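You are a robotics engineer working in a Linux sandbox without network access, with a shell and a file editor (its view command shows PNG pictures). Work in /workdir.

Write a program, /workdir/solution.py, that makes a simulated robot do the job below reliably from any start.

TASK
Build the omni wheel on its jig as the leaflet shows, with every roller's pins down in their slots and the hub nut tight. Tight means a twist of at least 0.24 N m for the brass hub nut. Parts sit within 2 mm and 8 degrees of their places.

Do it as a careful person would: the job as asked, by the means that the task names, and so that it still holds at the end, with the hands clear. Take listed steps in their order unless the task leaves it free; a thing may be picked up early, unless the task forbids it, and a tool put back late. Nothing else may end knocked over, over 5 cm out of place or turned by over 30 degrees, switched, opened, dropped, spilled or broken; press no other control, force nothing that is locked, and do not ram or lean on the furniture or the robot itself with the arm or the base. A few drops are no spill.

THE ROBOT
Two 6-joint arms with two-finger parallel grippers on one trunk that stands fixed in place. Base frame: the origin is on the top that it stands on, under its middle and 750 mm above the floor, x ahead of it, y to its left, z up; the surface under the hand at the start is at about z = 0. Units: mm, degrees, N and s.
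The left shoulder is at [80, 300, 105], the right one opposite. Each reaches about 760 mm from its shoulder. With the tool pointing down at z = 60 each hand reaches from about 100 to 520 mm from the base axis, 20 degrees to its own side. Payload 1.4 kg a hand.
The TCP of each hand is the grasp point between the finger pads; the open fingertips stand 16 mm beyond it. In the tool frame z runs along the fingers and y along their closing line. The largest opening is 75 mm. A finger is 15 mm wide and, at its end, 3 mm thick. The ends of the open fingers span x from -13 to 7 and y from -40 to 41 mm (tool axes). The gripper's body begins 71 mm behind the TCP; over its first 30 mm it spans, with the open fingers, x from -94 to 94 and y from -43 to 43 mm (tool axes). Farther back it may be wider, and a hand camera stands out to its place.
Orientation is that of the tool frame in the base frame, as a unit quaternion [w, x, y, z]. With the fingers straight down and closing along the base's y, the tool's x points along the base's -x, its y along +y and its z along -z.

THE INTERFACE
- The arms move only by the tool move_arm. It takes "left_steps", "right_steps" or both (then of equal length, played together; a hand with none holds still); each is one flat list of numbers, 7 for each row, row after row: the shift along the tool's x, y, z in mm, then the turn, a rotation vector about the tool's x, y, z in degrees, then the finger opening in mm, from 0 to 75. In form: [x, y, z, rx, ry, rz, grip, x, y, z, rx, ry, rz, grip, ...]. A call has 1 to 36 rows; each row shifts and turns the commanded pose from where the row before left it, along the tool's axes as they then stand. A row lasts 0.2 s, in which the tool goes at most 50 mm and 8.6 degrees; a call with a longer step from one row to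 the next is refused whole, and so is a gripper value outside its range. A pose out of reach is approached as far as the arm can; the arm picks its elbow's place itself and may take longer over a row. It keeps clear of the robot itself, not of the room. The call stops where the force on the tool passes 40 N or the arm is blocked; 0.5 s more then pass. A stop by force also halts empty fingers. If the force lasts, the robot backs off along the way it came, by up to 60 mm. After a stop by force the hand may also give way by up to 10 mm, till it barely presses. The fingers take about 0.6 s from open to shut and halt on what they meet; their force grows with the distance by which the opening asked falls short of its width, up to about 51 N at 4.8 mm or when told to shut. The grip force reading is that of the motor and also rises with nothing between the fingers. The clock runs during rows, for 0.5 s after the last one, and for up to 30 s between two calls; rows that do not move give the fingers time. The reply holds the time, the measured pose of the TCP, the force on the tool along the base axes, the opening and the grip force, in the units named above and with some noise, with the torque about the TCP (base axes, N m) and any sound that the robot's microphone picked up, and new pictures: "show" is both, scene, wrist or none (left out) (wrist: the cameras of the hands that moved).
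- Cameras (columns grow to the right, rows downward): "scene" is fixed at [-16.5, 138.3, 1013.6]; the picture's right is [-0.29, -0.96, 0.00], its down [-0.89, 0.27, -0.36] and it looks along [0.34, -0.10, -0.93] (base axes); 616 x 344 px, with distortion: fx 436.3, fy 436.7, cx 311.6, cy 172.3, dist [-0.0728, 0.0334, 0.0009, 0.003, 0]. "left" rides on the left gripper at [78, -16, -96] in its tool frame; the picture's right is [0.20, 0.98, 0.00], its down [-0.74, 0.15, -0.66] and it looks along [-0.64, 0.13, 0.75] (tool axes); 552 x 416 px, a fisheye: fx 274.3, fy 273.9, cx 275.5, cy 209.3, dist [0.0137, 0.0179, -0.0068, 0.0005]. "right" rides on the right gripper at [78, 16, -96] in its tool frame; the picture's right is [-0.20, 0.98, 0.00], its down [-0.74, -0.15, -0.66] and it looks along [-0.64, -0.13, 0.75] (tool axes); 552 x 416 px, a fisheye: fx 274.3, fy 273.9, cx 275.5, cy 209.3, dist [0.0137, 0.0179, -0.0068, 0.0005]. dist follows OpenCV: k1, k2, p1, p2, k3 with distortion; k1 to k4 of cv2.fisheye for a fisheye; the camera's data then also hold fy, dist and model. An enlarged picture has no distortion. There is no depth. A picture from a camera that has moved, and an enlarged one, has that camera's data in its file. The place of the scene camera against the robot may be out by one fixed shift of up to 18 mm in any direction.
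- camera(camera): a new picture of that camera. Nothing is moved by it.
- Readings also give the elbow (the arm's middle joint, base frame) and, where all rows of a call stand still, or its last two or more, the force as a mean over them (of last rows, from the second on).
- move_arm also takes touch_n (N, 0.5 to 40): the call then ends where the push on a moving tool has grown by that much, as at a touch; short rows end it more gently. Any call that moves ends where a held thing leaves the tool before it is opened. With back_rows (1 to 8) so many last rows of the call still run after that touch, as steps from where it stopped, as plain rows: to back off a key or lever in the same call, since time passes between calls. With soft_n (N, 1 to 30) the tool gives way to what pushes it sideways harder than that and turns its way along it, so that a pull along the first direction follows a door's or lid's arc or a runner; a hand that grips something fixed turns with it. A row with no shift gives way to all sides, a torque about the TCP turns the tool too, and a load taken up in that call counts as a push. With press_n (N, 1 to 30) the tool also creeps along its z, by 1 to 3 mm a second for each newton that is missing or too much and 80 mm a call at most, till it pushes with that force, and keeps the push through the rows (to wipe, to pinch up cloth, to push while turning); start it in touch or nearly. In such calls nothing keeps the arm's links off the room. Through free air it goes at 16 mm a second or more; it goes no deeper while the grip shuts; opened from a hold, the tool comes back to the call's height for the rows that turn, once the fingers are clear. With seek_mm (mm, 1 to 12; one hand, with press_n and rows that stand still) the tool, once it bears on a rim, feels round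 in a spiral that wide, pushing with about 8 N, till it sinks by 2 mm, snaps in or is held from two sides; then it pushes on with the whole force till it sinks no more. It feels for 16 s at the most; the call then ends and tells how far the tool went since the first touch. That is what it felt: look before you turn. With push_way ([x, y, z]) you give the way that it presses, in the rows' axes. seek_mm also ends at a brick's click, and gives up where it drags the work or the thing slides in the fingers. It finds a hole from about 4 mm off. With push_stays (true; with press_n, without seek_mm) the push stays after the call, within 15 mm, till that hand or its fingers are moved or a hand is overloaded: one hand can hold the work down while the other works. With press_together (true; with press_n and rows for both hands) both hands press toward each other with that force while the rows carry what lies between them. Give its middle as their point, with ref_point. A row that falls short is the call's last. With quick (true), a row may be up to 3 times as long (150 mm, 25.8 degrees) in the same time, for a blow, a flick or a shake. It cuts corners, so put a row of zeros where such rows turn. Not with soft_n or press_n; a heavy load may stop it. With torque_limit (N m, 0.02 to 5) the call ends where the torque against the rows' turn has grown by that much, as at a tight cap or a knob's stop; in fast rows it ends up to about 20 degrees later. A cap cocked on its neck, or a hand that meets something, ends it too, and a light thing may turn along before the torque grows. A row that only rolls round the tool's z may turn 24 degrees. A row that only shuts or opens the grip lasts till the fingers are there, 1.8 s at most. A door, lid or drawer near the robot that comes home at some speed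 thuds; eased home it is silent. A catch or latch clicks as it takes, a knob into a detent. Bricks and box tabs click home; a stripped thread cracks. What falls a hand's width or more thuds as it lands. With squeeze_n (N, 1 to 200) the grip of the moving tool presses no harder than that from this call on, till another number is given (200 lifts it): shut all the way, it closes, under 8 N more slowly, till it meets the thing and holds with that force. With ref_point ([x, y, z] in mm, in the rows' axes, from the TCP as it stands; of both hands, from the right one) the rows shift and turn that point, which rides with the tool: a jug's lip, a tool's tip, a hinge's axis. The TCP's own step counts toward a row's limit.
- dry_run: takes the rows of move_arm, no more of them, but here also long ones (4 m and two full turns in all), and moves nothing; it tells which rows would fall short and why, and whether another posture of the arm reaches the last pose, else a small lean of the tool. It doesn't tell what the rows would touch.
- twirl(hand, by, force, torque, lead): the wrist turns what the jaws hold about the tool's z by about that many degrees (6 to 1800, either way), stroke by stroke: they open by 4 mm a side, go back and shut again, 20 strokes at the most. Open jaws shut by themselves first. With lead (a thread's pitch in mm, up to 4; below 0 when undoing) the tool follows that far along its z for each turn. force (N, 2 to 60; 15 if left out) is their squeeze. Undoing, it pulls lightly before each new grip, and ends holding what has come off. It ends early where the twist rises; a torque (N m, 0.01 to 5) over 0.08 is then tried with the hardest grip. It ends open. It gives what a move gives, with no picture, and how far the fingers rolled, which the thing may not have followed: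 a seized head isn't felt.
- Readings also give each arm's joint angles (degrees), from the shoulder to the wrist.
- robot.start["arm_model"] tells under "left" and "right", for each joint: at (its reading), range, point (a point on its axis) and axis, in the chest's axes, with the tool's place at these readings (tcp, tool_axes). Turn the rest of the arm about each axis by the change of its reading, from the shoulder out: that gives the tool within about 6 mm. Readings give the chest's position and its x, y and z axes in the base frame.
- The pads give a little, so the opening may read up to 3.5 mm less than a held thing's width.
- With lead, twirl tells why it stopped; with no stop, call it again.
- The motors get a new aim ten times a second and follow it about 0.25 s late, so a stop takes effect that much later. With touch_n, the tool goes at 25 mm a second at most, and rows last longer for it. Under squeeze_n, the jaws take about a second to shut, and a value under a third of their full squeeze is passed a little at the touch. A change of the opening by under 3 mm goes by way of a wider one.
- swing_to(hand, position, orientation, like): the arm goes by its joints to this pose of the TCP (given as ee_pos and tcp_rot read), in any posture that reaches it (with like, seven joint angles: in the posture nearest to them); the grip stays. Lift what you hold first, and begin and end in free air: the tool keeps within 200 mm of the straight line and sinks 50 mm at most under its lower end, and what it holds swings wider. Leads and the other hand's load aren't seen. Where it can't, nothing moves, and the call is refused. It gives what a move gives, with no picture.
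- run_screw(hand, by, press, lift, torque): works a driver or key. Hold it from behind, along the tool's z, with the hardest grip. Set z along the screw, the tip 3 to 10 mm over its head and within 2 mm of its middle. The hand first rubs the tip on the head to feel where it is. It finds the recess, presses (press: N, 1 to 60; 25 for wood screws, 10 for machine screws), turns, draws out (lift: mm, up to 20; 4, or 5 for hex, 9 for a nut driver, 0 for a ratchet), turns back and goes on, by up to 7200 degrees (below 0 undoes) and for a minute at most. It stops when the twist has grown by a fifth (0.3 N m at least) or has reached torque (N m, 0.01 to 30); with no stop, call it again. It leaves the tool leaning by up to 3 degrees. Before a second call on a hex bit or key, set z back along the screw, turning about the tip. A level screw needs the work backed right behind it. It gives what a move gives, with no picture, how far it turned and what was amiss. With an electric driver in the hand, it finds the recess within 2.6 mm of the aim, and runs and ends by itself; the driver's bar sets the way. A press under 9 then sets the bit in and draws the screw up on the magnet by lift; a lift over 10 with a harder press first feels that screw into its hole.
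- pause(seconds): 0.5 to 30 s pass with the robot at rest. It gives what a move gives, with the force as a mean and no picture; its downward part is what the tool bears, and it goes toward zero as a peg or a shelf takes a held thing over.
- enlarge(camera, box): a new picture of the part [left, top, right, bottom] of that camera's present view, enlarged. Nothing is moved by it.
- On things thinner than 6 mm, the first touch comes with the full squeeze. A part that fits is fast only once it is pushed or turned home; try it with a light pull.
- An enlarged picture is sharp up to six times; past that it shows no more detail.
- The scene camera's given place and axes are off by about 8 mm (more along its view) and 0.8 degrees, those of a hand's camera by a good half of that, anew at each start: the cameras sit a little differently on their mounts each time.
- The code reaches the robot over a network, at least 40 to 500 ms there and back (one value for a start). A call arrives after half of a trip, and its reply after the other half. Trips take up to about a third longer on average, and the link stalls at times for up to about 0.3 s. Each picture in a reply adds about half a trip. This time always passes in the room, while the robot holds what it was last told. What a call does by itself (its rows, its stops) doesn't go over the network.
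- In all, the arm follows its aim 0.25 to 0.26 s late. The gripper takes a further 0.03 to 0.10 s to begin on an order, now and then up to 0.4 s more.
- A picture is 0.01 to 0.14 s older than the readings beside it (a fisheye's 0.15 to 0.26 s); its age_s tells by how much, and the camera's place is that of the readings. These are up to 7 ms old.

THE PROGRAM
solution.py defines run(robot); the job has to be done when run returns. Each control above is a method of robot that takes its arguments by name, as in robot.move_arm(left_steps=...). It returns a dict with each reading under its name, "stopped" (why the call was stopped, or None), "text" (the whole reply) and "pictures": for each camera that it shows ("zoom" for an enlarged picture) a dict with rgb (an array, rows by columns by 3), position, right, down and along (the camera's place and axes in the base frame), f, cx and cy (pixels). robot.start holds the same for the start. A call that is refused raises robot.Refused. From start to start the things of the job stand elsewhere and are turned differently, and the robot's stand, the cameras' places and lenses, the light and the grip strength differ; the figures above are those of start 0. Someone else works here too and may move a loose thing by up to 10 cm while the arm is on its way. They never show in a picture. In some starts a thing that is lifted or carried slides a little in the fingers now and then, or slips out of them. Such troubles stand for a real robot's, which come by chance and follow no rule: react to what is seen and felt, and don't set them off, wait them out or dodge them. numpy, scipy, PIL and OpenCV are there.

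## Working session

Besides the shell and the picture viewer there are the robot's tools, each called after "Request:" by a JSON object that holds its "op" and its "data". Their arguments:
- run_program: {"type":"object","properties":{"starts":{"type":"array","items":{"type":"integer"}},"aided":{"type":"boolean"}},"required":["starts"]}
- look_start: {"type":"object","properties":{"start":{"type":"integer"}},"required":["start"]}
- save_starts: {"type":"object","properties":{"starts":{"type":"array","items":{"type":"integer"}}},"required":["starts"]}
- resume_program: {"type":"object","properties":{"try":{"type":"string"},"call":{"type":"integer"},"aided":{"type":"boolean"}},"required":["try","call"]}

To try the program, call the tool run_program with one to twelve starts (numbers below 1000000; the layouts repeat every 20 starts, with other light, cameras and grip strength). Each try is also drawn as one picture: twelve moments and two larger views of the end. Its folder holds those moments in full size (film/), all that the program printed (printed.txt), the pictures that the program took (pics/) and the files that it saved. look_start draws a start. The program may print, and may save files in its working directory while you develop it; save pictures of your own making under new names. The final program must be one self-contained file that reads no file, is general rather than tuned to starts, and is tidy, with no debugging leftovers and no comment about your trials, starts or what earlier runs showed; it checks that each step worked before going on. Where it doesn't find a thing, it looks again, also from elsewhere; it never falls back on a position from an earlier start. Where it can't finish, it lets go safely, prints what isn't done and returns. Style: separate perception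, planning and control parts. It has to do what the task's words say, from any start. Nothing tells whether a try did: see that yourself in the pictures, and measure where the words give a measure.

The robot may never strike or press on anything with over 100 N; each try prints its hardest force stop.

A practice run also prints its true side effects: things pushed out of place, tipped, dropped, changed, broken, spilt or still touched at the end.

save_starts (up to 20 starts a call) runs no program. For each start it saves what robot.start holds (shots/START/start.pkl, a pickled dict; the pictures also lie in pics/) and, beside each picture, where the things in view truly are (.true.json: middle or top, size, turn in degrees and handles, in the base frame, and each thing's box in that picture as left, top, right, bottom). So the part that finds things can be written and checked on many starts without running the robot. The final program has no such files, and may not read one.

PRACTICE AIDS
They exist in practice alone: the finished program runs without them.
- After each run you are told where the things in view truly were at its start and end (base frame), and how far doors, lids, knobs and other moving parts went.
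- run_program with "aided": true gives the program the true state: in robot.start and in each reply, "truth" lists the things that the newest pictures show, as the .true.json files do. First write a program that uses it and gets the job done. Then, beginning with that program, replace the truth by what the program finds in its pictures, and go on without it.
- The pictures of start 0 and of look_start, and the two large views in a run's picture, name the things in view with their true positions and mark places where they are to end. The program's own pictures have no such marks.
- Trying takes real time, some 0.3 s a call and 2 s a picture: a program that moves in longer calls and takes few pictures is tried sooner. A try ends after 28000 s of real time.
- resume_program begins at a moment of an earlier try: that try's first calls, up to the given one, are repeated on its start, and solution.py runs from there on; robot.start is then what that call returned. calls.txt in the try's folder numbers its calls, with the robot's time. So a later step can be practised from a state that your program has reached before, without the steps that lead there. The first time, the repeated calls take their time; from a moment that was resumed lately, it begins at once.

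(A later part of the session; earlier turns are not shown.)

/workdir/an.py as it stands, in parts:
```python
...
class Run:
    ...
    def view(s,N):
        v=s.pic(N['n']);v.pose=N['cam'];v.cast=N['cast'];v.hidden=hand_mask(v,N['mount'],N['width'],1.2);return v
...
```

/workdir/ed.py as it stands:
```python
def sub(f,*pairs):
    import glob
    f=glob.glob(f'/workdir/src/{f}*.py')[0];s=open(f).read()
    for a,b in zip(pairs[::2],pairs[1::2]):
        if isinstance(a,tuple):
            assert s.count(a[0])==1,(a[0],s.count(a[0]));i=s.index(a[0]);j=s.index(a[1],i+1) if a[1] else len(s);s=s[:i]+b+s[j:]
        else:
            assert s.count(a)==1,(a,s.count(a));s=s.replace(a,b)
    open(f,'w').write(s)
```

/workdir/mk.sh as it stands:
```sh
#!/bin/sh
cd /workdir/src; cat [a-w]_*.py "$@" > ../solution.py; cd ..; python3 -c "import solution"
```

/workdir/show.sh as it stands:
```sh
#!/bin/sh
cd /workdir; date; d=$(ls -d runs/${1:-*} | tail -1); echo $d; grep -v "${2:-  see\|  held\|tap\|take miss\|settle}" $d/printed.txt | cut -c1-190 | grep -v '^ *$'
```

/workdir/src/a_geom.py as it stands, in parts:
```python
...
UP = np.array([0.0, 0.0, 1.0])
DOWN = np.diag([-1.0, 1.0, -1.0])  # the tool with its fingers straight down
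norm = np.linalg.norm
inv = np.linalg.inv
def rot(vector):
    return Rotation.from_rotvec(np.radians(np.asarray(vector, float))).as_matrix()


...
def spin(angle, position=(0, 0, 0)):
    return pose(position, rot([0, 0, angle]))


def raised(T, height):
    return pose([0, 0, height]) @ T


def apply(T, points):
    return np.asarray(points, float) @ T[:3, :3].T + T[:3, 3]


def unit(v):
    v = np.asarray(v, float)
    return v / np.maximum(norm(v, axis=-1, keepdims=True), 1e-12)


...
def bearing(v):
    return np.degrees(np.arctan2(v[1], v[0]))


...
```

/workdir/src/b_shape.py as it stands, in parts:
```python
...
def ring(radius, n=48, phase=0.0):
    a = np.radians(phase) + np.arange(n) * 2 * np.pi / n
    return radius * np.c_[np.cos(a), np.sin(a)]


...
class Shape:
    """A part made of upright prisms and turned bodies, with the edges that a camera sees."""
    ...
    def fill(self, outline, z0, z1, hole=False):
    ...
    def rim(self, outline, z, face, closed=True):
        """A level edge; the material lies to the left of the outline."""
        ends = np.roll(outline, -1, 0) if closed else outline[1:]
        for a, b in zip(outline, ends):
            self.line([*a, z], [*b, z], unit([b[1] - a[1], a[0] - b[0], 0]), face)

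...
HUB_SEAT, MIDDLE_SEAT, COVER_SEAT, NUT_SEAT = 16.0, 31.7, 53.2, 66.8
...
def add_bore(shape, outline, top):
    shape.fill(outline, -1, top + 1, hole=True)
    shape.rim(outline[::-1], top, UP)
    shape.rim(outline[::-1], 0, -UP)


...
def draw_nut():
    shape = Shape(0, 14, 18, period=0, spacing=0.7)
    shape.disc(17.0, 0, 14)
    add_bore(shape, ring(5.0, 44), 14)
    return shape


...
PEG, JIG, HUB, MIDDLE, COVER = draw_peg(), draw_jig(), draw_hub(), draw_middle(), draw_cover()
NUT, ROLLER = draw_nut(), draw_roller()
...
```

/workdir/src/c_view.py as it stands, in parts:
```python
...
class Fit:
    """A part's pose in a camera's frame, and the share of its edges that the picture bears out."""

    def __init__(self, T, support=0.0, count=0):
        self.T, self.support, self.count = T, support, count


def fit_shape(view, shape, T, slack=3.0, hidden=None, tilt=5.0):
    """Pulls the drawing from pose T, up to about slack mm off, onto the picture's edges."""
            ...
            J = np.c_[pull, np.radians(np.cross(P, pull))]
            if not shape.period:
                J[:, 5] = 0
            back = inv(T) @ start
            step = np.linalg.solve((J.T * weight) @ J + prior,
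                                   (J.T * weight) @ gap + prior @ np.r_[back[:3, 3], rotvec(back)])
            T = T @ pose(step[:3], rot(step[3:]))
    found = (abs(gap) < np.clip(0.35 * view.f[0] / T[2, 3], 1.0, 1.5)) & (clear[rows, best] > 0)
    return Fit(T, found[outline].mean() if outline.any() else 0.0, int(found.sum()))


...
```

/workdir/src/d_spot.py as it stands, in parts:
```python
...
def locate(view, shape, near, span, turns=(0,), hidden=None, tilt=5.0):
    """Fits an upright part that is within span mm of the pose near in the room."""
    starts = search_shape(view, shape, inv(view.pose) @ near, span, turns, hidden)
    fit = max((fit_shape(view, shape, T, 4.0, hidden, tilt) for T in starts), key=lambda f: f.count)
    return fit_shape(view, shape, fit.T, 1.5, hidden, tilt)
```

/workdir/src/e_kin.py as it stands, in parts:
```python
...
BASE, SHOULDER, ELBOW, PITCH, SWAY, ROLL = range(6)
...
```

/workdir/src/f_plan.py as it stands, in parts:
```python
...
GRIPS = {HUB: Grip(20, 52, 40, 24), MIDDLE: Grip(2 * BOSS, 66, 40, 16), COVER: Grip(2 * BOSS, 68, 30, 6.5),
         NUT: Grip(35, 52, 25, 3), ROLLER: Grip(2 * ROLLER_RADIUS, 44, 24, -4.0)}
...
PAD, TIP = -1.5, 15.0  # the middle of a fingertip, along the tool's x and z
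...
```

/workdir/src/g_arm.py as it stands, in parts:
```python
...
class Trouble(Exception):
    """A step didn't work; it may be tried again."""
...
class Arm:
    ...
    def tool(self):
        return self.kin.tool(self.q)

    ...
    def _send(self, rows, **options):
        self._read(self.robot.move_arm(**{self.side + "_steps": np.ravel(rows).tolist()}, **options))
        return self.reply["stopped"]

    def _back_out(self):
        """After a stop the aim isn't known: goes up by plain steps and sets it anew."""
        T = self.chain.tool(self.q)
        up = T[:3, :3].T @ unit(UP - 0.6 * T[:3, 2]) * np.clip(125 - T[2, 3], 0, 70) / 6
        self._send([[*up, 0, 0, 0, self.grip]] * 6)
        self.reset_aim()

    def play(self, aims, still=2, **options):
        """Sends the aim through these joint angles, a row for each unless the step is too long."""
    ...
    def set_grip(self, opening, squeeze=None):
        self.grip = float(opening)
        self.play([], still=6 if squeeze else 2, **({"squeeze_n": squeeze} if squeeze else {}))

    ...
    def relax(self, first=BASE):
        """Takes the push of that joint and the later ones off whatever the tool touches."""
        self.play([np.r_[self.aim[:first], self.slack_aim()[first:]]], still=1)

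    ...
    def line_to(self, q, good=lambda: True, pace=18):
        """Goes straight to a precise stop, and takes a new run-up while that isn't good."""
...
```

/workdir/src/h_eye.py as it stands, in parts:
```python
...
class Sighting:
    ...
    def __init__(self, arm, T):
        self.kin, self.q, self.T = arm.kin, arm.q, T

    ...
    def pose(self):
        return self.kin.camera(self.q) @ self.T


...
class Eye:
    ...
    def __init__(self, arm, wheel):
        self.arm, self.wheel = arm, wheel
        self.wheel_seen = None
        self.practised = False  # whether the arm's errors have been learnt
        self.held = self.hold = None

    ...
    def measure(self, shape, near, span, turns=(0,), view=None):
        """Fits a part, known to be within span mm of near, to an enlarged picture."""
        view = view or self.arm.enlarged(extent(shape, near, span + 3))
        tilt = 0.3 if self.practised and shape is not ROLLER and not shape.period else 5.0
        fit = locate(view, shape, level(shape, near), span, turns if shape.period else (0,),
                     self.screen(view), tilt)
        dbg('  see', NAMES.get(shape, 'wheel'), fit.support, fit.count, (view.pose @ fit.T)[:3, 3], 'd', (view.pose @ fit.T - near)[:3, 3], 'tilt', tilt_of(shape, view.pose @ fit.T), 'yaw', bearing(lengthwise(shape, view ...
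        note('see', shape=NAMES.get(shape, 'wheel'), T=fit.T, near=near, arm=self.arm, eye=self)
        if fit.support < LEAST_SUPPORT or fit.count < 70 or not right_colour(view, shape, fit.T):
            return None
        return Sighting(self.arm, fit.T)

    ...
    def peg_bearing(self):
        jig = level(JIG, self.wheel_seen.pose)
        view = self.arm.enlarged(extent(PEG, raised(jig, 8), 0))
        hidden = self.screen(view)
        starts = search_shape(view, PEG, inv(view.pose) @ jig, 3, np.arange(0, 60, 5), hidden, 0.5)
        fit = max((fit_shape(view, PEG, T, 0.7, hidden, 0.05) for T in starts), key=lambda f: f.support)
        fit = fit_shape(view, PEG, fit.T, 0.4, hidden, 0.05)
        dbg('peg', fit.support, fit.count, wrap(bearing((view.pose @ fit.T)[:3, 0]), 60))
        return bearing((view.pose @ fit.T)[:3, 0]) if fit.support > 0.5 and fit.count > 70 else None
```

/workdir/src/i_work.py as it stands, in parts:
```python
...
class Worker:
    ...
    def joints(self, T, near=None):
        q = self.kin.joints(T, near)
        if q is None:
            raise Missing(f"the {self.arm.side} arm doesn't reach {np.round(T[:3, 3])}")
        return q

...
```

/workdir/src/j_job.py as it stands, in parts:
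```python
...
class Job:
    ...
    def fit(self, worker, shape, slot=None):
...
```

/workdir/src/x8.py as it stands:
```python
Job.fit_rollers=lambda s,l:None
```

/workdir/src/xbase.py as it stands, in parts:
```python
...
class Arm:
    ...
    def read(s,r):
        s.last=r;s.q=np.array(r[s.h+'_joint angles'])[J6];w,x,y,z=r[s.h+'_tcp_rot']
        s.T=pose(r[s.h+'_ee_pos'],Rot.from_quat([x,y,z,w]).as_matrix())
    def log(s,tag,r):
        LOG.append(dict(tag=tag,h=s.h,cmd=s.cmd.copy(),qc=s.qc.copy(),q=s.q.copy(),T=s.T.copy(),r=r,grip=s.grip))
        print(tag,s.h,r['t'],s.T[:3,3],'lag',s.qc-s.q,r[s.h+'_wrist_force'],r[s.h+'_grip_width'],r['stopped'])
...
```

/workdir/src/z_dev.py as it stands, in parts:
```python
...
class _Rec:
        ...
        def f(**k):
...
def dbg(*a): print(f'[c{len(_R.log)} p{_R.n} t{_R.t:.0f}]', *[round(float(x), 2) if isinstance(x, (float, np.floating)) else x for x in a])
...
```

```bash
cd /workdir && cat > t2.py <<'E'
from ed import sub
sub('b_',('def draw_nut','def draw_roller'),'''def draw_nut():
    shape = Shape(0, 14, 18, period=10.0, spacing=0.7)
    knurl = ring(1, 72) * np.tile([1, 0.966], 36)[:, None]
    shape.fill(18 * knurl, 1.2, 12.8)
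    shape.fill(17 * knurl, 0, 14)
    shape.rim(18 * knurl, 1.2, -UP)
    shape.rim(18 * knurl, 12.8, UP)
    shape.rim(17 * knurl, 14, UP)
    add_bore(shape, ring(5.3, 44), 14)
    return shape


''')
sub('h_','shape is not ROLLER and not shape.period else','shape in (JIG, NUT) else','floor, shape.period)','floor, shape not in (JIG, NUT))',
'''        fit = fit_shape(view, self.held, fit.T, 1.0)
        if fit.support < 0.75:''','''        fit = max((fit_shape(view, self.held, fit.T @ spin(turn), 1.0)
                   for turn in ((0, -3.3, 3.3) if self.held is NUT else (0,))), key=lambda f: f.count)
        if fit.support < 0.7:''',
'''            if seen:
                view.hidden''','''            if seen and not shape.face:  # a plate leaves too little of the wheel to be seen
                view.hidden''','''(-3, 0, 3))
                return seen''','''(-3, 0, 3))
            if seen:
                return seen''')
sub('e_','floor, period):','floor, spoked):','if period else','if spoked else')
sub('i_',('        return (norm((seen.pose - goal)','    def inspect'),'''        miss, tilt = (seen.pose - goal)[:3, 3], norm(np.cross(seen.pose[:3, 2], goal[:3, 2]))
        aside = 5 if shape.face else 2  # a plate is centred by its bore better than it is seen
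        return norm(miss[:2]) < aside and -3 < miss[2] < 2.2 and tilt < np.radians(4)

''')
E
python3 t2.py; ./mk.sh x8.py z_dev.py
```

```text
(no output)
```

Request:
{"op": "run_program", "data": {"starts": [0], "aided": true}}

```text
start 0: the program ran to its end; ended at 907 s after 293 calls; force stops 0; side effects: none; picture: runs/021_start0/film.png
truly, at the start (base frame, mm): steel wheel jig middle [292.0, 58.0, 13.0], turned -4.0 degrees; grey hub plate middle [244.0, 321.0, 34.0], turned -94.0 degrees; blue middle plate middle [306.0, 449.0, 15.0], turned -80.0 degrees; white cover plate middle [386.0, 315.0, 11.0], turned -104.0 degrees; red roller middle [253.0, -103.0, 14.0], turned -177.0 degrees; red roller middle [257.0, -184.0, 14.0], turned -177.0 degrees; red roller middle [261.0, -266.0, 14.0], turned -177.0 degrees; red roller middle [315.0, -100.0, 14.0], turned -177.0 degrees; red roller middle [319.0, -182.0, 14.0], turned -177.0 degrees; red roller middle [323.0, -263.0, 14.0], turned -177.0 degrees; red roller middle [377.0, -97.0, 14.0], turned -177.0 degrees; red roller middle [381.0, -179.0, 14.0], turned -177.0 degrees; red roller middle [385.0, -261.0, 14.0], turned -177.0 degrees; red roller middle [439.0, -94.0, 14.0], turned -177.0 degrees; red roller middle [443.0, -176.0, 14.0], turned -177.0 degrees; red roller middle [447.0, -258.0, 14.0], turned -177.0 degrees
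truly, at the end (base frame, mm): steel wheel jig middle [292.0, 58.0, 13.0], turned -4.0 degrees; grey hub plate middle [240.0, 327.0, 34.0], turned -77.0 degrees; blue middle plate middle [240.0, 327.0, 31.0], turned -76.0 degrees; white cover plate middle [240.0, 327.0, 49.0], turned -78.0 degrees; red roller middle [253.0, -103.0, 14.0], turned -177.0 degrees; red roller middle [257.0, -184.0, 14.0], turned -177.0 degrees; red roller middle [261.0, -266.0, 14.0], turned -177.0 degrees; red roller middle [315.0, -100.0, 14.0], turned -177.0 degrees; red roller middle [319.0, -182.0, 14.0], turned -177.0 degrees; red roller middle [323.0, -263.0, 14.0], turned -177.0 degrees; red roller middle [377.0, -97.0, 14.0], turned -177.0 degrees; red roller middle [381.0, -179.0, 14.0], turned -177.0 degrees; red roller middle [385.0, -261.0, 14.0], turned -177.0 degrees; red roller middle [439.0, -94.0, 14.0], turned -177.0 degrees; red roller middle [443.0, -176.0, 14.0], turned -177.0 degrees; red roller middle [447.0, -258.0, 14.0], turned -177.0 degrees
```

```bash
cd /workdir && ./show.sh "021*" '  see\|settle\|mount\|state\|peg\|\^\|File\|^right\|^chest\|elbow:\|tcp_rot\|ee_pos' | sed -n '/PLACED the white/,$p'| cut -c1-240 | head -70
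```

```text
[c109 p40 t269] PLACED the white cover plate [-0.2  -0.61  0.31] 0.86
[c119 p44 t297] gripped 35.1 24.9 [-0.87  0.   18.81]
[c123 p45 t307]   held 0.82 229 [-5.11  1.23 23.21] [  3.43   0.12 -57.2 ] d [-4.24  1.23  4.4 ] w 34.6
[c125 p46 t312]   held 0.82 229 [-5.08  1.18 23.22] [  3.08  -1.18 -57.2 ] d [ 0.03 -0.05  0.01] w 34.6
[c127 p47 t317]   held 0.82 230 [-4.76  1.11 22.87] [  2.99  -0.56 -57.22] d [ 0.32 -0.07 -0.35] w 34.6
[c127 p47 t317] line up [ 0.68 -0.95  0.  ] 15.4 elbow 80.6
[c129 p48 t321]   held 0.77 233 [-1.67  0.27 19.65] [  0.36  -0.24 -57.3 ] d [ 3.08 -0.84 -3.22] w 34.6
[c129 p48 t321] line up [-0.1   3.61  0.  ] 19.25 elbow 80.99
[c132 p49 t329]   held 0.81 240 [-1.36  0.17 19.32] [  0.12  -0.2  -57.3 ] d [ 0.31 -0.09 -0.33] w 34.6
[c132 p49 t329] line up [-0.07  0.8   0.  ] 15.33 elbow 84.09
[c134 p50 t332]   held 0.8 240 [-1.52  0.18 19.34] [  0.79  -0.11 -57.29] d [-0.16  0.01  0.02] w 34.6
[c134 p50 t332] LOWERED the brass hub nut 7.56 [-0.13  0.29  0.   -0.02 -0.83  7.56] [-1.3, 3.7, 3.5]
   !! 136 twirl ['fingers rolled: 109.0', 'strokes: 5', 'stopped: the arm has no room for the strokes']
[c137 p50 t368] twirl t: 367.4
left_wrist_force: [1.9, -4.6, -0.3]
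left_moment: [-0.05, -0.04, 0.01]
left_grip_width: 46.6
left_grip_force: 17.5
left_joint angles: [55.4, 10.6, 0.0, 101.7, 66.2, 89.1, -107.3]
fingers rolled: 109.0
strokes: 5
stopped: the arm has no room for the strokes -4.54
[c143 p51 t384] PLACED the brass hub nut [ 0.05 -0.23  8.13] 0.06
[c143 p51 t384] TROUBLE
trying again: the brass hub nut isn't home
[c145 p52 t388] PLACED the brass hub nut [ 0.06 -0.22  8.13] 0.1
[c152 p54 t406] gripped 34.9 24.7 [-1.19  0.   18.54]
[c156 p55 t413]   held 0.81 236 [-4.98  1.11 22.57] [  3.1   -1.03 -57.21] d [-3.79  1.11  4.03] w 34.9
[c156 p55 t413] AGAIN the wheel isn't where it was
[c158 p56 t418]   held 0.82 233 [-5.09  1.15 22.66] [  3.12  -1.16 -57.2 ] d [-0.11  0.04  0.09] w 34.9
[c158 p56 t418] TROUBLE
trying again: the wheel isn't where it was
[c184 p66 t509] TROUBLE
trying again: the left hand doesn't find the wheel
[c209 p77 t594] TROUBLE
trying again: the right hand doesn't find the wheel
[c231 p88 t672] TROUBLE
trying again: the left hand doesn't find the wheel
[c250 p97 t746] TROUBLE
trying again: the right hand doesn't find the wheel
[c273 p109 t826] TROUBLE
trying again: the left hand doesn't find the wheel
[c292 p118 t900] TROUBLE
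trying again: the right hand doesn't find the wheel
Stopped: gave up on the brass hub nut. Not done: the brass hub nut, 12 of the rollers.
```

```bash
cd /workdir && cat > t2.py <<'E'
from ed import sub
sub('c_','''    def __init__(self, T, support=0.0, count=0):
        self.T, self.support, self.count = T, support, count
''','''    def __init__(self, T, support=0.0, score=0.0):
        self.T, self.support = T, support
        self.score = score  # the number of edge points found, each counted by how well it agrees


def best_of(fits):
    return max(fits, key=lambda fit: fit.score)
''','''    return Fit(T, found[outline].mean() if outline.any() else 0.0, int(found.sum()))''',
'''    return Fit(T, found[outline].mean() if outline.any() else 0.0, found @ np.exp(-gap ** 2))''')
sub('d_spot','max((fit_shape(view, shape, T, 4.0, hidden, tilt) for T in starts), key=lambda f: f.count)','best_of(fit_shape(view, shape, T, 4.0, hidden, tilt) for T in starts)')
f='src/h_eye.py';s=open(f).read().replace('fit.count < 70','fit.score < 50').replace('fit.count > 70','fit.score > 50').replace('.count','.score');open(f,'w').write(s)
E
python3 t2.py; head -12 cad.py | cut -c1-150; cat > t1.py <<'E'
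from an import *
r=Run('021*');np.set_printoptions(precision=1,suppress=True,linewidth=170)
for i in(134,135): print(r.log[i][0],r.log[i][2]['left_joint angles'])
for N in [x for x in r.notes if 'nut' in x['shape'] and x['n'] in(42,43,44,45,47,50,51,55)]:
    v=r.view(N);T=N['T'];o=[]
    for d in(-6,-3,0,3,6):
        f=best_of(fit_shape(v,NUT,pose(d*unit(T[:3,3]))@T@spin(a),1.,tilt=1) for a in(0,-3.3,3.3));o.append(f'{(N["mount"]@f.T)[2,3]:.1f}:{f.score:.0f}')
    print(N['n'],N['kind'],*o)
E
python3 t1.py;  python3 an.py '021*' 45 50 51
```

```text
from dev import *
for f in ('a_geom','b_shape','c_view'): exec(open(f'src/{f}.py').read())
def spoke(g,slots,R=None,gap=None,w=None):
    R=R or g['R'];gap=gap or g['gap'];w=w or g['w']
    u,v=heading(30)[:2],heading(-60)[:2]
    neck=(gap+w*np.sin(np.pi/3))*2
    half=[[np.sqrt(g['Rb']**2-w*w),w],[neck,w]]
    if slots:
        a,b=g['Rr']-g['sw'],g['Rr']+g['sw']
        half+=[a*u+gap*v,a*u+g['sd']*v,b*u+g['sd']*v,b*u+gap*v]
    end=30-np.degrees(np.arcsin(gap/R))
    half+=[R*heading(a)[:2] for a in np.linspace(end,0,4)[:-1]]
move_arm [48.7, 22.1, 0.0, 84.3, 70.6, 89.4, -4.6]
twirl [55.4, 10.6, 0.0, 101.7, 66.2, 89.1, -107.3]
42 see 132.7:293 133.0:295 133.3:295 133.6:294 134.0:293
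43 see 135.8:327 135.8:328 135.9:327 136.1:326 136.2:324
44 see 40.3:295 40.3:297 40.4:297 40.4:298 40.4:298
45 held 20.9:181 23.0:171 23.2:170 23.4:174 23.6:173
47 held 20.3:199 20.6:194 22.7:171 23.2:171 23.5:171
50 held 18.9:208 19.2:210 19.3:212 19.4:211 19.7:210
51 see 61.2:297 61.3:299 61.4:299 61.5:299 61.6:298
55 held 20.2:199 22.1:178 22.5:179 22.8:179 23.0:177
```

View /workdir/v/a.png

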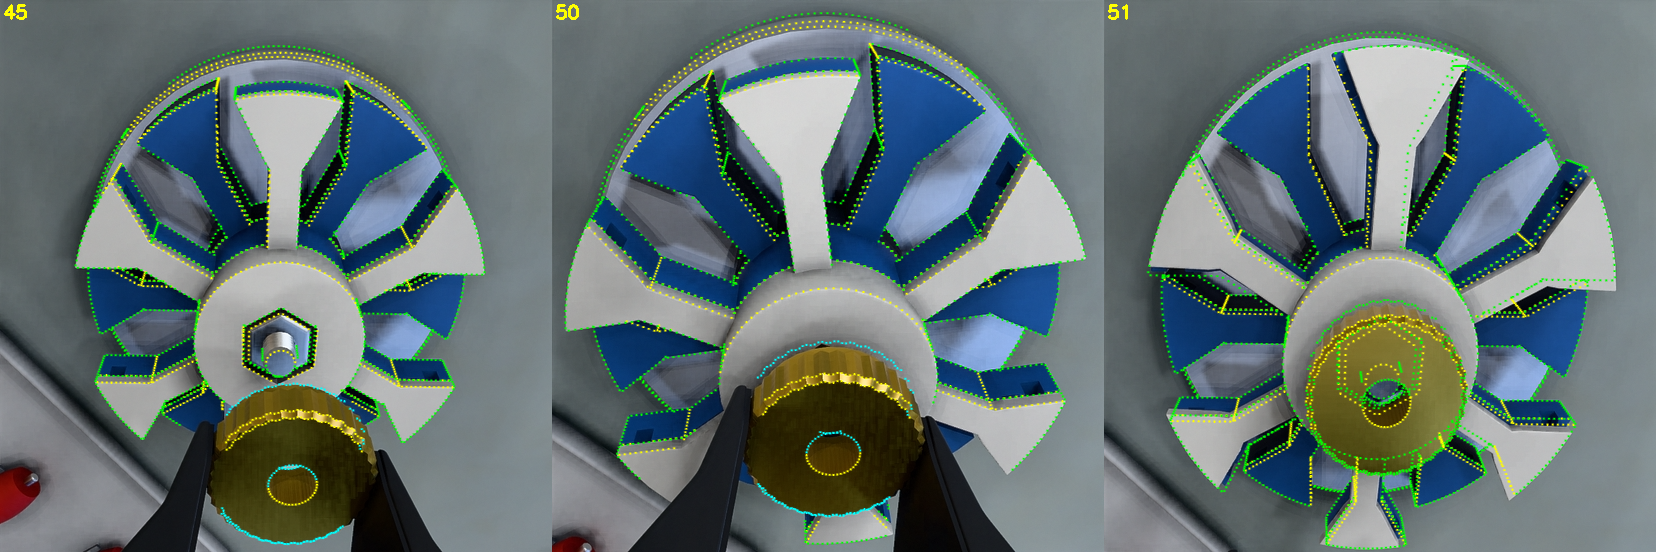

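```bash
cd /workdir && cat > t2.py <<'E'
from ed import sub
sub('d_spot','''    return fit_shape(view, shape, fit.T, 1.5, hidden, tilt)''','''    return polish(view, shape, fit.T, hidden, tilt)''',
'def locate(','''def polish(view, shape, T, hidden=None, tilt=5.0):
    """The final fit. The nut's many like edges can hold it a little off, so it is tried nearby too."""
    fit = fit_shape(view, shape, T, 1.3, hidden, tilt)
    for _ in range(2 if shape is NUT else 0):
        fit = best_of(fit_shape(view, shape, pose(depth * unit(T[:3, 3])) @ fit.T @ spin(turn), 1.0,
                                hidden, tilt) for depth in (-5, 0, 5) for turn in (-3.3, 0, 3.3))
    return fit


def locate(''')
sub('h_',('        fit = fit_shape(view, self.held, inv','        if fit.support < 0.7'),'''        last = inv(mount) @ self.hold
        fit = best_of(polish(view, self.held, T) for T in (last, fit_shape(view, self.held, last).T))
''')
sub('g_',('    def twirl','    def led'),'''    def roll(self, by, pace, **options):
        """Turns the tool clockwise about its own axis; the twist against it in the end, in N m."""
        n = 1 + int(abs(by) / pace)
        rows = [[0, 0, 0, 0, 0, by / n, self.grip]] * n + [[0, 0, 0, 0, 0, 0, self.grip]] * 3
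        self.aim[ROLL] -= by
        self._send(rows, **options)
        dbg('roll', by, self.q, self.aim - self.q, self.reply[self.side + "_moment"], self.reply[self.side + "_wrist_force"], self.width, self.tool[:3, 3])
        return self.reply[self.side + "_moment"][2]

''')
sub('i_',('    def tighten','    def sits'),'''    def grasp_nut(self, squeeze):
        """Opens, winds the wrist back and shuts the fingers on the nut where it is on the stud."""
        arm, kin = self.arm, self.kin
        middle = apply(self.eye.wheel_seen.pose, [0, 0, NUT_SEAT + 6.5 + TIP])
        q = self.joints(pose(middle, rot([0, 0, bearing(middle - arm.chain.foot) + STROKE / 2]) @ DOWN)
                        @ pose(-kin.state[12:15] * [1, 1, 0]))
        arm.relax()
        arm.set_grip(GRIPS[NUT].opening + 6)
        arm.roll(arm.aim[ROLL] - q[ROLL], 20)
        arm.line_to(q, lambda: (abs(arm.tool - kin.tool(q))[:3, 3] < 2).all())
        arm.set_grip(0, squeeze)

    def tighten(self):
        arm = self.arm
        for _ in range(16):
            twist = arm.roll(arm.q[ROLL] + STROKE / 2, 12)
            self.grasp_nut(9)
            if abs(twist) > 0.2:
                break
        s = self.eye.measure(NUT, raised(self.eye.wheel_seen.pose, NUT_SEAT), 5, (-4, 0, 4)); dbg(s and s.pose[:3, 3])
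        arm.set_grip(0, 50)
        for _ in range(22):
            arm.roll(1.5, 2)

'''
,'BETWEEN_ARMS = ','STROKE = 190.0  # degrees that the wrist turns the nut at a time\nBETWEEN_ARMS = ')
E
python3 t2.py; ./mk.sh x8.py z_dev.py
```

```text
(no output)
```

Request:
{"op": "run_program", "data": {"starts": [0], "aided": true}}

```text
start 0: the program ran to its end; ended at 1420 s after 540 calls; force stops 3, the hardest at 61 N; side effects: omni tray a is still touched; picture: runs/022_start0/film.png
truly, at the start (base frame, mm): steel wheel jig middle [292.0, 58.0, 13.0], turned -4.0 degrees; grey hub plate middle [244.0, 321.0, 34.0], turned -94.0 degrees; blue middle plate middle [306.0, 449.0, 15.0], turned -80.0 degrees; white cover plate middle [386.0, 315.0, 11.0], turned -104.0 degrees; red roller middle [253.0, -103.0, 14.0], turned -177.0 degrees; red roller middle [257.0, -184.0, 14.0], turned -177.0 degrees; red roller middle [261.0, -266.0, 14.0], turned -177.0 degrees; red roller middle [315.0, -100.0, 14.0], turned -177.0 degrees; red roller middle [319.0, -182.0, 14.0], turned -177.0 degrees; red roller middle [323.0, -263.0, 14.0], turned -177.0 degrees; red roller middle [377.0, -97.0, 14.0], turned -177.0 degrees; red roller middle [381.0, -179.0, 14.0], turned -177.0 degrees; red roller middle [385.0, -261.0, 14.0], turned -177.0 degrees; red roller middle [439.0, -94.0, 14.0], turned -177.0 degrees; red roller middle [443.0, -176.0, 14.0], turned -177.0 degrees; red roller middle [447.0, -258.0, 14.0], turned -177.0 degrees
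truly, at the end (base frame, mm): steel wheel jig middle [292.0, 58.0, 13.0], turned -4.0 degrees; grey hub plate middle [182.0, 56.0, 39.0], turned -106.0 degrees; blue middle plate middle [182.0, 56.0, 35.0], turned -107.0 degrees; white cover plate middle [180.0, 56.0, 53.0], turned -107.0 degrees; red roller middle [253.0, -103.0, 14.0], turned -177.0 degrees; red roller middle [257.0, -184.0, 14.0], turned -177.0 degrees; red roller middle [261.0, -266.0, 14.0], turned -177.0 degrees; red roller middle [315.0, -100.0, 14.0], turned -177.0 degrees; red roller middle [319.0, -182.0, 14.0], turned -177.0 degrees; red roller middle [323.0, -263.0, 14.0], turned -177.0 degrees; red roller middle [377.0, -97.0, 14.0], turned -177.0 degrees; red roller middle [381.0, -179.0, 14.0], turned -177.0 degrees; red roller middle [385.0, -261.0, 14.0], turned -177.0 degrees; red roller middle [439.0, -94.0, 14.0], turned -177.0 degrees; red roller middle [443.0, -176.0, 14.0], turned -177.0 degrees; red roller middle [447.0, -258.0, 14.0], turned -177.0 degrees
```

```bash
cd /workdir && ./show.sh "022*" '  see\|settle\|roll -' | sed -n '/PLACED the white/,$p'| sed 's/  */ /g; s/\(roll [0-9.]*\) \[.* \([-0-9.]\+\) *\] \[.* \([-0-9.]\+\) *\] \(\[.*\] \[.*\] .* \[\)/\1 \2 \3 \4/' | cut -c1-200 | head -60
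```

```text
[c119 p45 t302] PLACED the white cover plate [-0.53 -0.37 0.41] 0.21
[c130 p49 t336] gripped 35.4 24.8 [-2.98 0. 18.2 ]
[c134 p50 t346] held 0.77 203.97 [-3.38 0.17 18.69] [ 0.29 0.1 -57.3 ] d [-0.4 0.17 0.49] w 35.4
[c136 p51 t350] held 0.86 204.28 [-3.17 0.08 18.48] [ 0.07 0.13 -57.3 ] d [ 0.21 -0.09 -0.21] w 35.4
[c136 p51 t350] line up [ 1.33 0.76 -0. ] 12.63 elbow 85.7
[c140 p52 t361] held 0.82 209.37 [-3.16 0.1 18.48] [ 0.08 0.11 -57.3 ] d [ 0.01 0.02 -0. ] w 35.4
[c140 p52 t361] line up [-0.08 -0.14 -0. ] 14.89 elbow 85.52
[c142 p53 t365] held 0.81 208.72 [-3.44 0.14 18.7 ] [ 0.56 0.18 -57.3 ] d [-0.28 0.05 0.22] w 35.4
[c142 p53 t365] LOWERED the brass hub nut 7.47 [-0.04 0.53 0. -0.15 -0.97 7.47] [0.1, 2.4, 4.9]
[c143 p53 t369] roll 98.9 -85.1 -9.2 [0.04, 0.04, 0.09] [0.4, -4.6, 9.5] 35.3 [272.95 60.42 91.42]
[c155 p53 t408] roll 176.31 -77.79 -8.76 [0.01, 0.1, 0.06] [2.8, -3.0, 1.0] 0.0 [274.46 100.71 76.12]
[c167 p53 t452] roll 179.7 -78.1 -9.25 [0.0, 0.08, 0.05] [3.4, -3.2, -0.2] 0.0 [275.72 78.42 74.55]
[c177 p53 t485] roll 181.5 -78.6 -9. [0.04, 0.1, 0.05] [3.2, -2.7, 0.7] 0.2 [275.56 64.68 75.22]
[c189 p53 t525] roll 181.8 -78.7 -9.06 [0.0, 0.06, 0.06] [3.1, -4.5, 1.1] 0.0 [276.97 61.45 74.5 ]
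[c201 p53 t565] roll 182.19 -79.09 -9.17 [0.0, 0.06, 0.04] [3.5, -4.4, 0.4] 0.0 [276.98 60.62 73.15]
[c213 p53 t605] roll 181.9 -78.7 -9.41 [-0.01, 0.08, 0.04] [3.4, -5.1, 0.5] 0.1 [278.14 60.39 73.65]
[c225 p53 t644] roll 181.89 -79. -9.18 [0.02, 0.1, 0.08] [3.6, -4.3, 0.7] 0.3 [277.93 60.73 73.53]
[c237 p53 t684] roll 182.0 -78.5 -9.79 [0.02, 0.1, 0.05] [4.0, -4.8, 0.4] 0.2 [277.06 60.18 72.81]
[c249 p53 t724] roll 182.1 -78.9 -9.72 [0.02, 0.07, 0.06] [3.2, -3.7, 1.0] 0.1 [276.75 60.16 72.53]
[c261 p53 t763] roll 182.09 -78.9 -9.96 [0.03, 0.09, 0.02] [2.4, -5.0, 1.2] 0.1 [276.25 60.62 72.04]
[c273 p53 t803] roll 182.3 -78.99 -10.35 [0.02, 0.09, 0.05] [3.1, -4.0, 0.8] 0.0 [276.91 60.43 71.31]
[c285 p53 t843] roll 182.0 -79.1 -10.43 [0.0, 0.04, 0.07] [2.8, -4.4, 1.5] 0.0 [276.75 60.63 71.55]
[c297 p53 t883] roll 182.0 -78.79 -10.87 [-0.02, 0.07, 0.06] [3.6, -3.2, 0.5] 0.0 [276.75 60.03 72.32]
[c309 p53 t922] roll 182.3 -79. -11.32 [0.0, 0.11, 0.05] [3.2, -4.5, 0.7] 0.0 [276.78 61.47 71.14]
[c321 p53 t962] roll 182.2 -78.7 -12.05 [0.01, 0.08, 0.06] [3.9, -3.9, 1.0] 0.0 [275.88 61.08 72.25]
[c333 p54 t997] None
[c335 p54 t1002] roll 1.5 86.9 2.54 [0.01, 0.05, 0.0] [-1.4, 2.1, 0.5] 0.0 [271.94 56.8 82.97]
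[c336 p54 t1004] roll 1.5 85.3 2.64 [-0.04, 0.03, 0.04] [-2.6, 3.0, -0.2] 0.0 [271.01 57.89 81.63]
[c337 p54 t1005] roll 1.5 83.5 2.94 [-0.04, 0.05, 0.05] [-2.8, 1.9, 0.4] 0.0 [269.83 58.96 80.13]
[c338 p54 t1007] roll 1.5 82.4 2.54 [-0.02, 0.04, 0.05] [-3.4, 3.0, -1.1] 0.0 [269.29 59.39 79.84]
[c339 p54 t1008] roll 1.5 80.9 2.54 [-0.03, 0.04, 0.04] [-4.3, 2.9, -1.6] 0.0 [268.58 60.02 79.02]
[c340 p54 t1010] roll 1.5 79.3 2.65 [-0.01, 0.0, 0.06] [-3.0, 3.1, -2.0] 0.0 [268.33 60.56 77.83]
[c341 p54 t1012] roll 1.5 77.8 2.64 [-0.04, 0.05, 0.02] [-3.8, 4.5, -1.9] 0.0 [268.07 61.03 77.86]
[c342 p54 t1013] roll 1.5 76.3 2.64 [-0.04, -0.03, 0.06] [-3.9, 4.7, -1.9] 0.0 [269.27 60. 78.29]
[c343 p54 t1015] roll 1.5 75.1 2.34 [-0.05, -0.02, 0.06] [-2.7, 3.1, -1.6] 0.0 [269.82 59.64 78.59]
[c344 p54 t1016] roll 1.5 73.6 2.34 [-0.04, 0.0, 0.05] [-3.7, 3.5, -1.4] 0.0 [269.34 60.38 78.13]
[c345 p54 t1018] roll 1.5 72.1 2.35 [-0.01, 0.01, 0.04] [-3.4, 4.7, -2.1] 0.0 [270.13 60.33 78.1 ]
[c346 p54 t1019] roll 1.5 70.6 2.34 [-0.05, 0.02, 0.05] [-2.0, 4.1, -2.3] 0.0 [269.23 60.79 78.38]
[c347 p54 t1021] roll 1.5 69.2 2.25 [-0.07, 0.0, 0.03] [-3.0, 5.3, -2.1] 0.0 [269.27 61.24 78.62]
[c348 p54 t1022] roll 1.5 67.9 2.05 [-0.06, -0.01, 0.06] [-3.7, 4.0, -2.0] 0.0 [269.1 60.48 78.89]
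[c349 p54 t1024] roll 1.5 66.4 2.04 [-0.03, 0.01, 0.06] [-3.2, 3.0, -1.7] 0.0 [270.25 60.03 79.09]
[c350 p54 t1026] roll 1.5 65.09 1.85 [-0.02, -0.01, 0.02] [-3.4, 5.1, -1.4] 0.0 [269.22 59.98 78.93]
[c351 p54 t1027] roll 1.5 63.59 1.85 [-0.04, -0.04, 0.06] [-4.0, 4.0, -1.7] 0.0 [270.19 59.8 79.46]
[c352 p54 t1029] roll 1.5 62.2 1.75 [0.03, 0.0, 0.06] [-2.7, 1.7, -1.2] 0.0 [270.81 58.52 79.13]
[c353 p54 t1030] roll 1.5 60.7 1.74 [-0.01, 0.04, 0.05] [-2.3, 3.2, -1.4] 0.0 [270.63 59.44 79.1 ]
[c354 p54 t1032] roll 1.5 59.3 1.64 [-0.04, -0.02, 0.04] [-3.6, 5.4, -1.8] 0.0 [270.04 60.09 78.88]
[c355 p54 t1033] roll 1.5 57.9 1.55 [-0.05, 0.0, 0.04] [-4.0, 4.5, -1.7] 0.0 [270.04 60.4 79.51]
[c356 p54 t1035] roll 1.5 56.6 1.35 [-0.04, -0.02, 0.05] [-3.4, 3.5, -0.8] 0.0 [269.92 59.45 79.13]
[c362 p55 t1043] TROUBLE
trying again: the brass hub nut isn't home
[c398 p65 t1124] TROUBLE
trying again: the left hand doesn't find the wheel
 !! 400 move_arm ['stops so far: 1, the hardest at 40 N', 'stopped in row 4 (left hand): the force on the tool passed its limit at 40 N (the readings are from after the stop); the commande
 !! 401 move_arm ['stops so far: 1, the hardest at 40 N']
 !! 402 swing_to ['stops so far: 1, the hardest at 40 N']
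[c402 p65 t1132] TROUBLE
trying again: the left arm stopped: stopped in row 4 (left hand): the force on the tool passed its limit at 40 N (the readings are from after the stop); the commanded pose is now the measure
 !! 403 move_arm ['stops so far: 1, the hardest at 40 N']
 !! 404 move_arm ['stops so far: 1, the hardest at 40 N']
 !! 405 move_arm ['stops so far: 1, the hardest at 40 N']
```

```bash
cd /workdir && ./show.sh "022*" zzz | grep "^.c14[3-9]" | sed 's/  */ /g' | cut -c1-190; cat > t2.py <<'E'
from ed import sub
sub('g_',('        n = 1 + int(abs(by) / pace)',"        dbg('roll'"),'''        self.play([self.aim - by * np.eye(6)[ROLL]], still=3)
''','def roll(self, by, pace, **options)','def roll(self, by)',
('        self.lag = {1:','        self.stops_here = 0'),'''        self.lag = dict(self.USUAL_LAG)
''','    EASE = ','''    USUAL_LAG = {1: np.array([0.4, 0.9, 0.8, 0.8, 0.7, 0.7]),
                 -1: np.array([-0.4, -1.3, -0.7, -0.8, -0.7, -0.7])}
    EASE = ''',
'''            self.lag[way] += change * np.where(ways == way, 1, [-1, 0.8, 0.8, 0.8, -0.5, -1])
''','''            lag = self.lag[way] + change * np.where(ways == way, 1, [-1, 0.8, 0.8, 0.8, -0.5, -1])
            self.lag[way] = np.clip(lag, self.USUAL_LAG[way] - 1.5, self.USUAL_LAG[way] + 1.5)
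''',
'''        self.stops_here += 1
''','''        if abs(self.q - q).max() > 4:
            self._back_out()
            raise Trouble(f"the {self.side} arm didn't get where it was sent")
        self.stops_here += 1
''')
sub('i_','q[ROLL], 20)','q[ROLL])','STROKE / 2, 12)','STROKE / 2)','roll(1.5, 2)','roll(1.5)')
sub('x8','Job.fit_rollers','Job.TRIES=2;Job.fit_rollers')
E
python3 t2.py; ./mk.sh x8.py z_dev.py
```

```text
[c143 p53 t369] roll 98.9 [ 56.32 12.69 97.3 67.11 90.89 -85.1 ] [ -7.99 9.98 -10.09 1.84 -0.69 -9.2 ] [0.04, 0.04, 0.09] [0.4, -4.6, 9.5] 35.3 [272.95 60.42 91.42]
[c146 p53 t375] roll -171.89 [ 49.72 5.28 106.18 66.49 91.09 79.1 ] [ 6.6 6.85 -8.13 0.55 -0.2 7.69] [0.07, -0.03, -0.08] [2.4, -3.3, 0.8] 58.5 [205.11 63.07 88.93]
[c147 p53 t379] settle left 4 [-8.16 -6. 7.16 -1.03 -0.2 -8. ] [ 8.75 6.51 -5.58 0.15 0.86 8.72] [ 2.77 51.24 -0.44]
[c148 p53 t382] settle left 0 [-7.78 -5.87 6.79 -0.83 -0.28 -7.9 ] [ 8.75 6.65 -5.54 -0. 0.95 8.99] [ 2.2 49.07 0.61]
[c149 p53 t386] settle left 0 [-7.47 -5.69 6.43 -0.97 -0.3 -7.49] [ 8.8 6.75 -5.5 0.18 0.98 8.95] [ 3.25 46.4 1.24]
```

Request:
{"op": "run_program", "data": {"starts": [0], "aided": true}}

```text
start 0: the program ran to its end; ended at 882 s after 290 calls; force stops 0; side effects: none; picture: runs/023_start0/film.png
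truly, at the start (base frame, mm): steel wheel jig middle [292.0, 58.0, 13.0], turned -4.0 degrees; grey hub plate middle [244.0, 321.0, 34.0], turned -94.0 degrees; blue middle plate middle [306.0, 449.0, 15.0], turned -80.0 degrees; white cover plate middle [386.0, 315.0, 11.0], turned -104.0 degrees; red roller middle [253.0, -103.0, 14.0], turned -177.0 degrees; red roller middle [257.0, -184.0, 14.0], turned -177.0 degrees; red roller middle [261.0, -266.0, 14.0], turned -177.0 degrees; red roller middle [315.0, -100.0, 14.0], turned -177.0 degrees; red roller middle [319.0, -182.0, 14.0], turned -177.0 degrees; red roller middle [323.0, -263.0, 14.0], turned -177.0 degrees; red roller middle [377.0, -97.0, 14.0], turned -177.0 degrees; red roller middle [381.0, -179.0, 14.0], turned -177.0 degrees; red roller middle [385.0, -261.0, 14.0], turned -177.0 degrees; red roller middle [439.0, -94.0, 14.0], turned -177.0 degrees; red roller middle [443.0, -176.0, 14.0], turned -177.0 degrees; red roller middle [447.0, -258.0, 14.0], turned -177.0 degrees
truly, at the end (base frame, mm): steel wheel jig middle [291.0, 60.0, 13.0], turned -6.0 degrees; grey hub plate middle [275.0, 145.0, 41.0], turned 161.0 degrees; blue middle plate middle [275.0, 145.0, 38.0], turned 161.0 degrees; white cover plate middle [275.0, 148.0, 55.0], turned 161.0 degrees; red roller middle [253.0, -103.0, 14.0], turned -177.0 degrees; red roller middle [257.0, -184.0, 14.0], turned -177.0 degrees; red roller middle [261.0, -266.0, 14.0], turned -177.0 degrees; red roller middle [315.0, -100.0, 14.0], turned -177.0 degrees; red roller middle [319.0, -182.0, 14.0], turned -177.0 degrees; red roller middle [323.0, -263.0, 14.0], turned -177.0 degrees; red roller middle [377.0, -97.0, 14.0],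 turned -177.0 degrees; red roller middle [381.0, -179.0, 14.0], turned -177.0 degrees; red roller middle [385.0, -261.0, 14.0], turned -177.0 degrees; red roller middle [439.0, -94.0, 14.0], turned -177.0 degrees; red roller middle [443.0, -176.0, 14.0], turned -177.0 degrees; red roller middle [447.0, -258.0, 14.0], turned -177.0 degrees
```

```bash
cd /workdir && grep -v '  see\|settle\|roll -\|  held' runs/023*/printed.txt | sed -n '/PLACED the white/,$p'| sed 's/  */ /g; s/\(roll [0-9.]*\) \[[^]]* \([-0-9.]\+\) *\] \[[^]]* \([-0-9.]\+\) *\]/\1 \2 \3/' | cut -c1-160 | head -50
```

```text
[c119 p45 t301] PLACED the white cover plate [-0.57 -0.53 0.42] 0.47
[c129 p49 t331] gripped 35.0 24.5 [-1.47 0. 17.65]
[c135 p51 t346] line up [-0.15 0.03 0. ] 14.63 elbow 84.88
[c137 p52 t350] LOWERED the brass hub nut 7.61 [ 0.14 0.42 0. 0.2 -0.8 7.61] [0.6, 1.1, 5.3]
[c138 p52 t356] roll 98.5 -91.59 -2.76 [-0.03, -0.02, 0.08] [-8.8, -3.9, 10.3] 35.5 [283.3 63.43 91.12]
[c144 p52 t379] roll 181.21 -94.09 -0.15 [-0.04, -0.03, 0.06] [-1.0, 1.0, 0.0] 35.0 [333.38 121.25 81.72]
[c151 p52 t406] roll 181.19 -94.3 0.24 [0.0, 0.04, 0.05] [-1.5, 1.2, 0.9] 0.1 [333.59 124.7 84.21]
[c157 p52 t430] roll 181.0 -94. 0.22 [-0.05, 0.01, 0.05] [-0.7, 0.9, 1.2] 0.0 [334.16 124.92 83.79]
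[c163 p52 t454] roll 181.3 -94.2 0.26 [0.01, 0.03, 0.02] [-1.2, 1.1, 0.9] 0.0 [333.56 124.95 83.65]
[c170 p52 t482] roll 181.2 -94.3 0.63 [0.0, 0.02, 0.05] [-0.3, 1.1, 0.6] 0.0 [334.11 124.4 84.47]
[c177 p52 t509] roll 181.1 -93.89 0.45 [0.03, 0.05, 0.07] [-0.5, 0.6, 1.8] 0.0 [333.62 124.99 83.47]
[c183 p52 t533] roll 181.2 -94. 0.54 [0.01, 0.08, 0.06] [-1.3, 1.2, 1.5] 0.2 [334.39 124.26 85.57]
[c191 p52 t563] roll 181.2 -93.8 0.57 [0.02, 0.01, 0.04] [-1.1, 1.4, -0.2] 0.1 [333.42 124.34 84.34]
[c197 p52 t587] roll 181.09 -93.6 0.56 [-0.03, 0.04, 0.09] [-0.8, 2.2, 0.7] 0.1 [334.29 124.26 84.98]
[c203 p52 t611] roll 181.4 -94.3 1.05 [-0.02, 0.05, 0.06] [-2.3, 2.4, 0.9] 0.2 [333.17 124.4 84.01]
[c210 p52 t639] roll 181.3 -94.09 0.96 [-0.01, 0.04, 0.01] [-0.9, 0.5, 0.6] 0.1 [334.27 123.75 84.88]
[c216 p52 t663] roll 180.99 -93.8 1.03 [-0.04, 0.03, 0.06] [0.5, 0.6, 0.2] 0.2 [334.09 124.74 84.42]
[c222 p52 t687] roll 181.4 -94.09 0.98 [-0.06, 0.01, 0.07] [-2.3, 1.8, 0.1] 0.1 [333.42 124.07 84.63]
[c228 p52 t711] roll 180.9 -93.69 1.07 [-0.02, 0.02, 0.05] [-1.9, 2.0, 0.6] 0.0 [333.36 124.54 85.05]
[c234 p52 t735] roll 181.0 -93.49 0.83 [-0.01, 0.02, 0.06] [-0.5, 1.6, 0.3] 0.3 [333.03 123.58 83.83]
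[c240 p53 t753] None
[c242 p53 t758] roll 1.5 86. 0.84 [0.0, 0.08, 0.06] [0.3, 1.0, 1.9] 0.2 [270.32 59.73 84.77]
[c243 p53 t759] roll 1.5 84.49 0.85 [0.02, 0.07, 0.03] [-1.1, 0.8, 0.7] 0.2 [269.45 60.46 84.61]
[c244 p53 t761] roll 1.5 82.9 0.94 [-0.03, 0.02, 0.01] [-1.1, 2.0, 0.3] 0.2 [268.53 61.45 84.73]
[c245 p53 t762] roll 1.5 81.4 0.94 [-0.02, 0.05, 0.05] [-1.7, 1.4, 0.5] 0.2 [267.46 62.22 84.43]
[c246 p53 t764] roll 1.5 79.7 1.14 [-0.04, 0.06, 0.05] [-1.7, 1.3, 0.1] 0.2 [266.63 63.17 84.43]
[c247 p53 t766] roll 1.5 78.3 1.04 [-0.04, 0.02, 0.07] [-0.9, 2.1, 0.0] 0.2 [265.78 64.06 84.4 ]
[c248 p53 t767] roll 1.5 76.9 0.94 [-0.06, 0.04, 0.01] [-1.3, 2.1, 0.5] 0.2 [265.32 64.86 84.19]
[c249 p53 t769] roll 1.5 75.4 0.95 [-0.01, 0.05, 0.05] [-0.3, 0.8, 0.3] 0.2 [264.55 65.92 84.16]
[c250 p53 t770] roll 1.5 73.9 0.94 [-0.05, 0.06, 0.04] [-0.1, 0.0, 1.3] 0.2 [263.96 66.87 84.01]
[c251 p53 t772] roll 1.5 72.4 0.94 [-0.04, 0.02, 0.04] [-1.5, 1.8, 0.5] 0.2 [263.14 67.87 84.04]
[c252 p53 t773] roll 1.5 70.7 1.14 [-0.05, 0.04, 0.04] [-0.2, 0.9, 0.2] 0.2 [262.36 68.93 83.97]
[c253 p53 t775] roll 1.5 69.6 0.75 [-0.07, 0.05, 0.05] [-0.4, 1.6, 0.6] 0.2 [261.77 69.62 83.93]
[c254 p53 t777] roll 1.5 68. 0.85 [-0.04, 0.0, 0.04] [-1.4, 1.5, 0.7] 0.2 [261.17 70.72 83.98]
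[c255 p53 t778] roll 1.5 66.3 1.04 [-0.03, 0.1, 0.06] [-1.7, 1.9, 0.0] 0.2 [260.46 71.9 83.7 ]
[c256 p53 t780] roll 1.5 65. 0.84 [-0.03, 0.04, 0.04] [-2.5, 1.1, 0.9] 0.2 [260.04 72.76 83.62]
[c257 p53 t781] roll 1.5 63.3 1.04 [-0.03, 0.03, 0.0] [-1.8, 1.7, 0.3] 0.2 [259.57 73.78 83.62]
[c258 p53 t783] roll 1.5 62.1 0.74 [-0.03, 0.03, 0.04] [-0.9, 2.5, 0.3] 0.2 [259.24 74.68 83.6 ]
[c259 p53 t784] roll 1.5 60.3 1.04 [-0.02, 0.04, 0.04] [-1.1, 1.2, 0.0] 0.2 [258.81 76.13 83.58]
[c260 p53 t786] roll 1.5 59.1 0.75 [-0.05, 0.03, 0.04] [-1.8, 1.3, 0.8] 0.2 [258.36 77.02 83.61]
[c261 p53 t788] roll 1.5 57.39 0.95 [-0.02, 0.05, 0.04] [-1.6, 1.8, -0.2] 0.2 [257.81 78.4 83.52]
[c262 p53 t789] roll 1.5 56. 0.85 [0.0, 0.02, 0.03] [-0.9, 1.1, 0.8] 0.2 [257.7 79.43 83.45]
[c263 p53 t791] roll 1.5 54.4 0.94 [0.01, 0.04, 0.07] [-1.4, 0.4, 0.7] 0.2 [257.45 80.72 83.42]
[c269 p54 t805] TROUBLE
trying again: the brass hub nut isn't home
[c289 p64 t875] TROUBLE
trying again: the left hand doesn't find the wheel
Stopped: gave up on the brass hub nut. Not done: the brass hub nut, 12 of the rollers.
 
```

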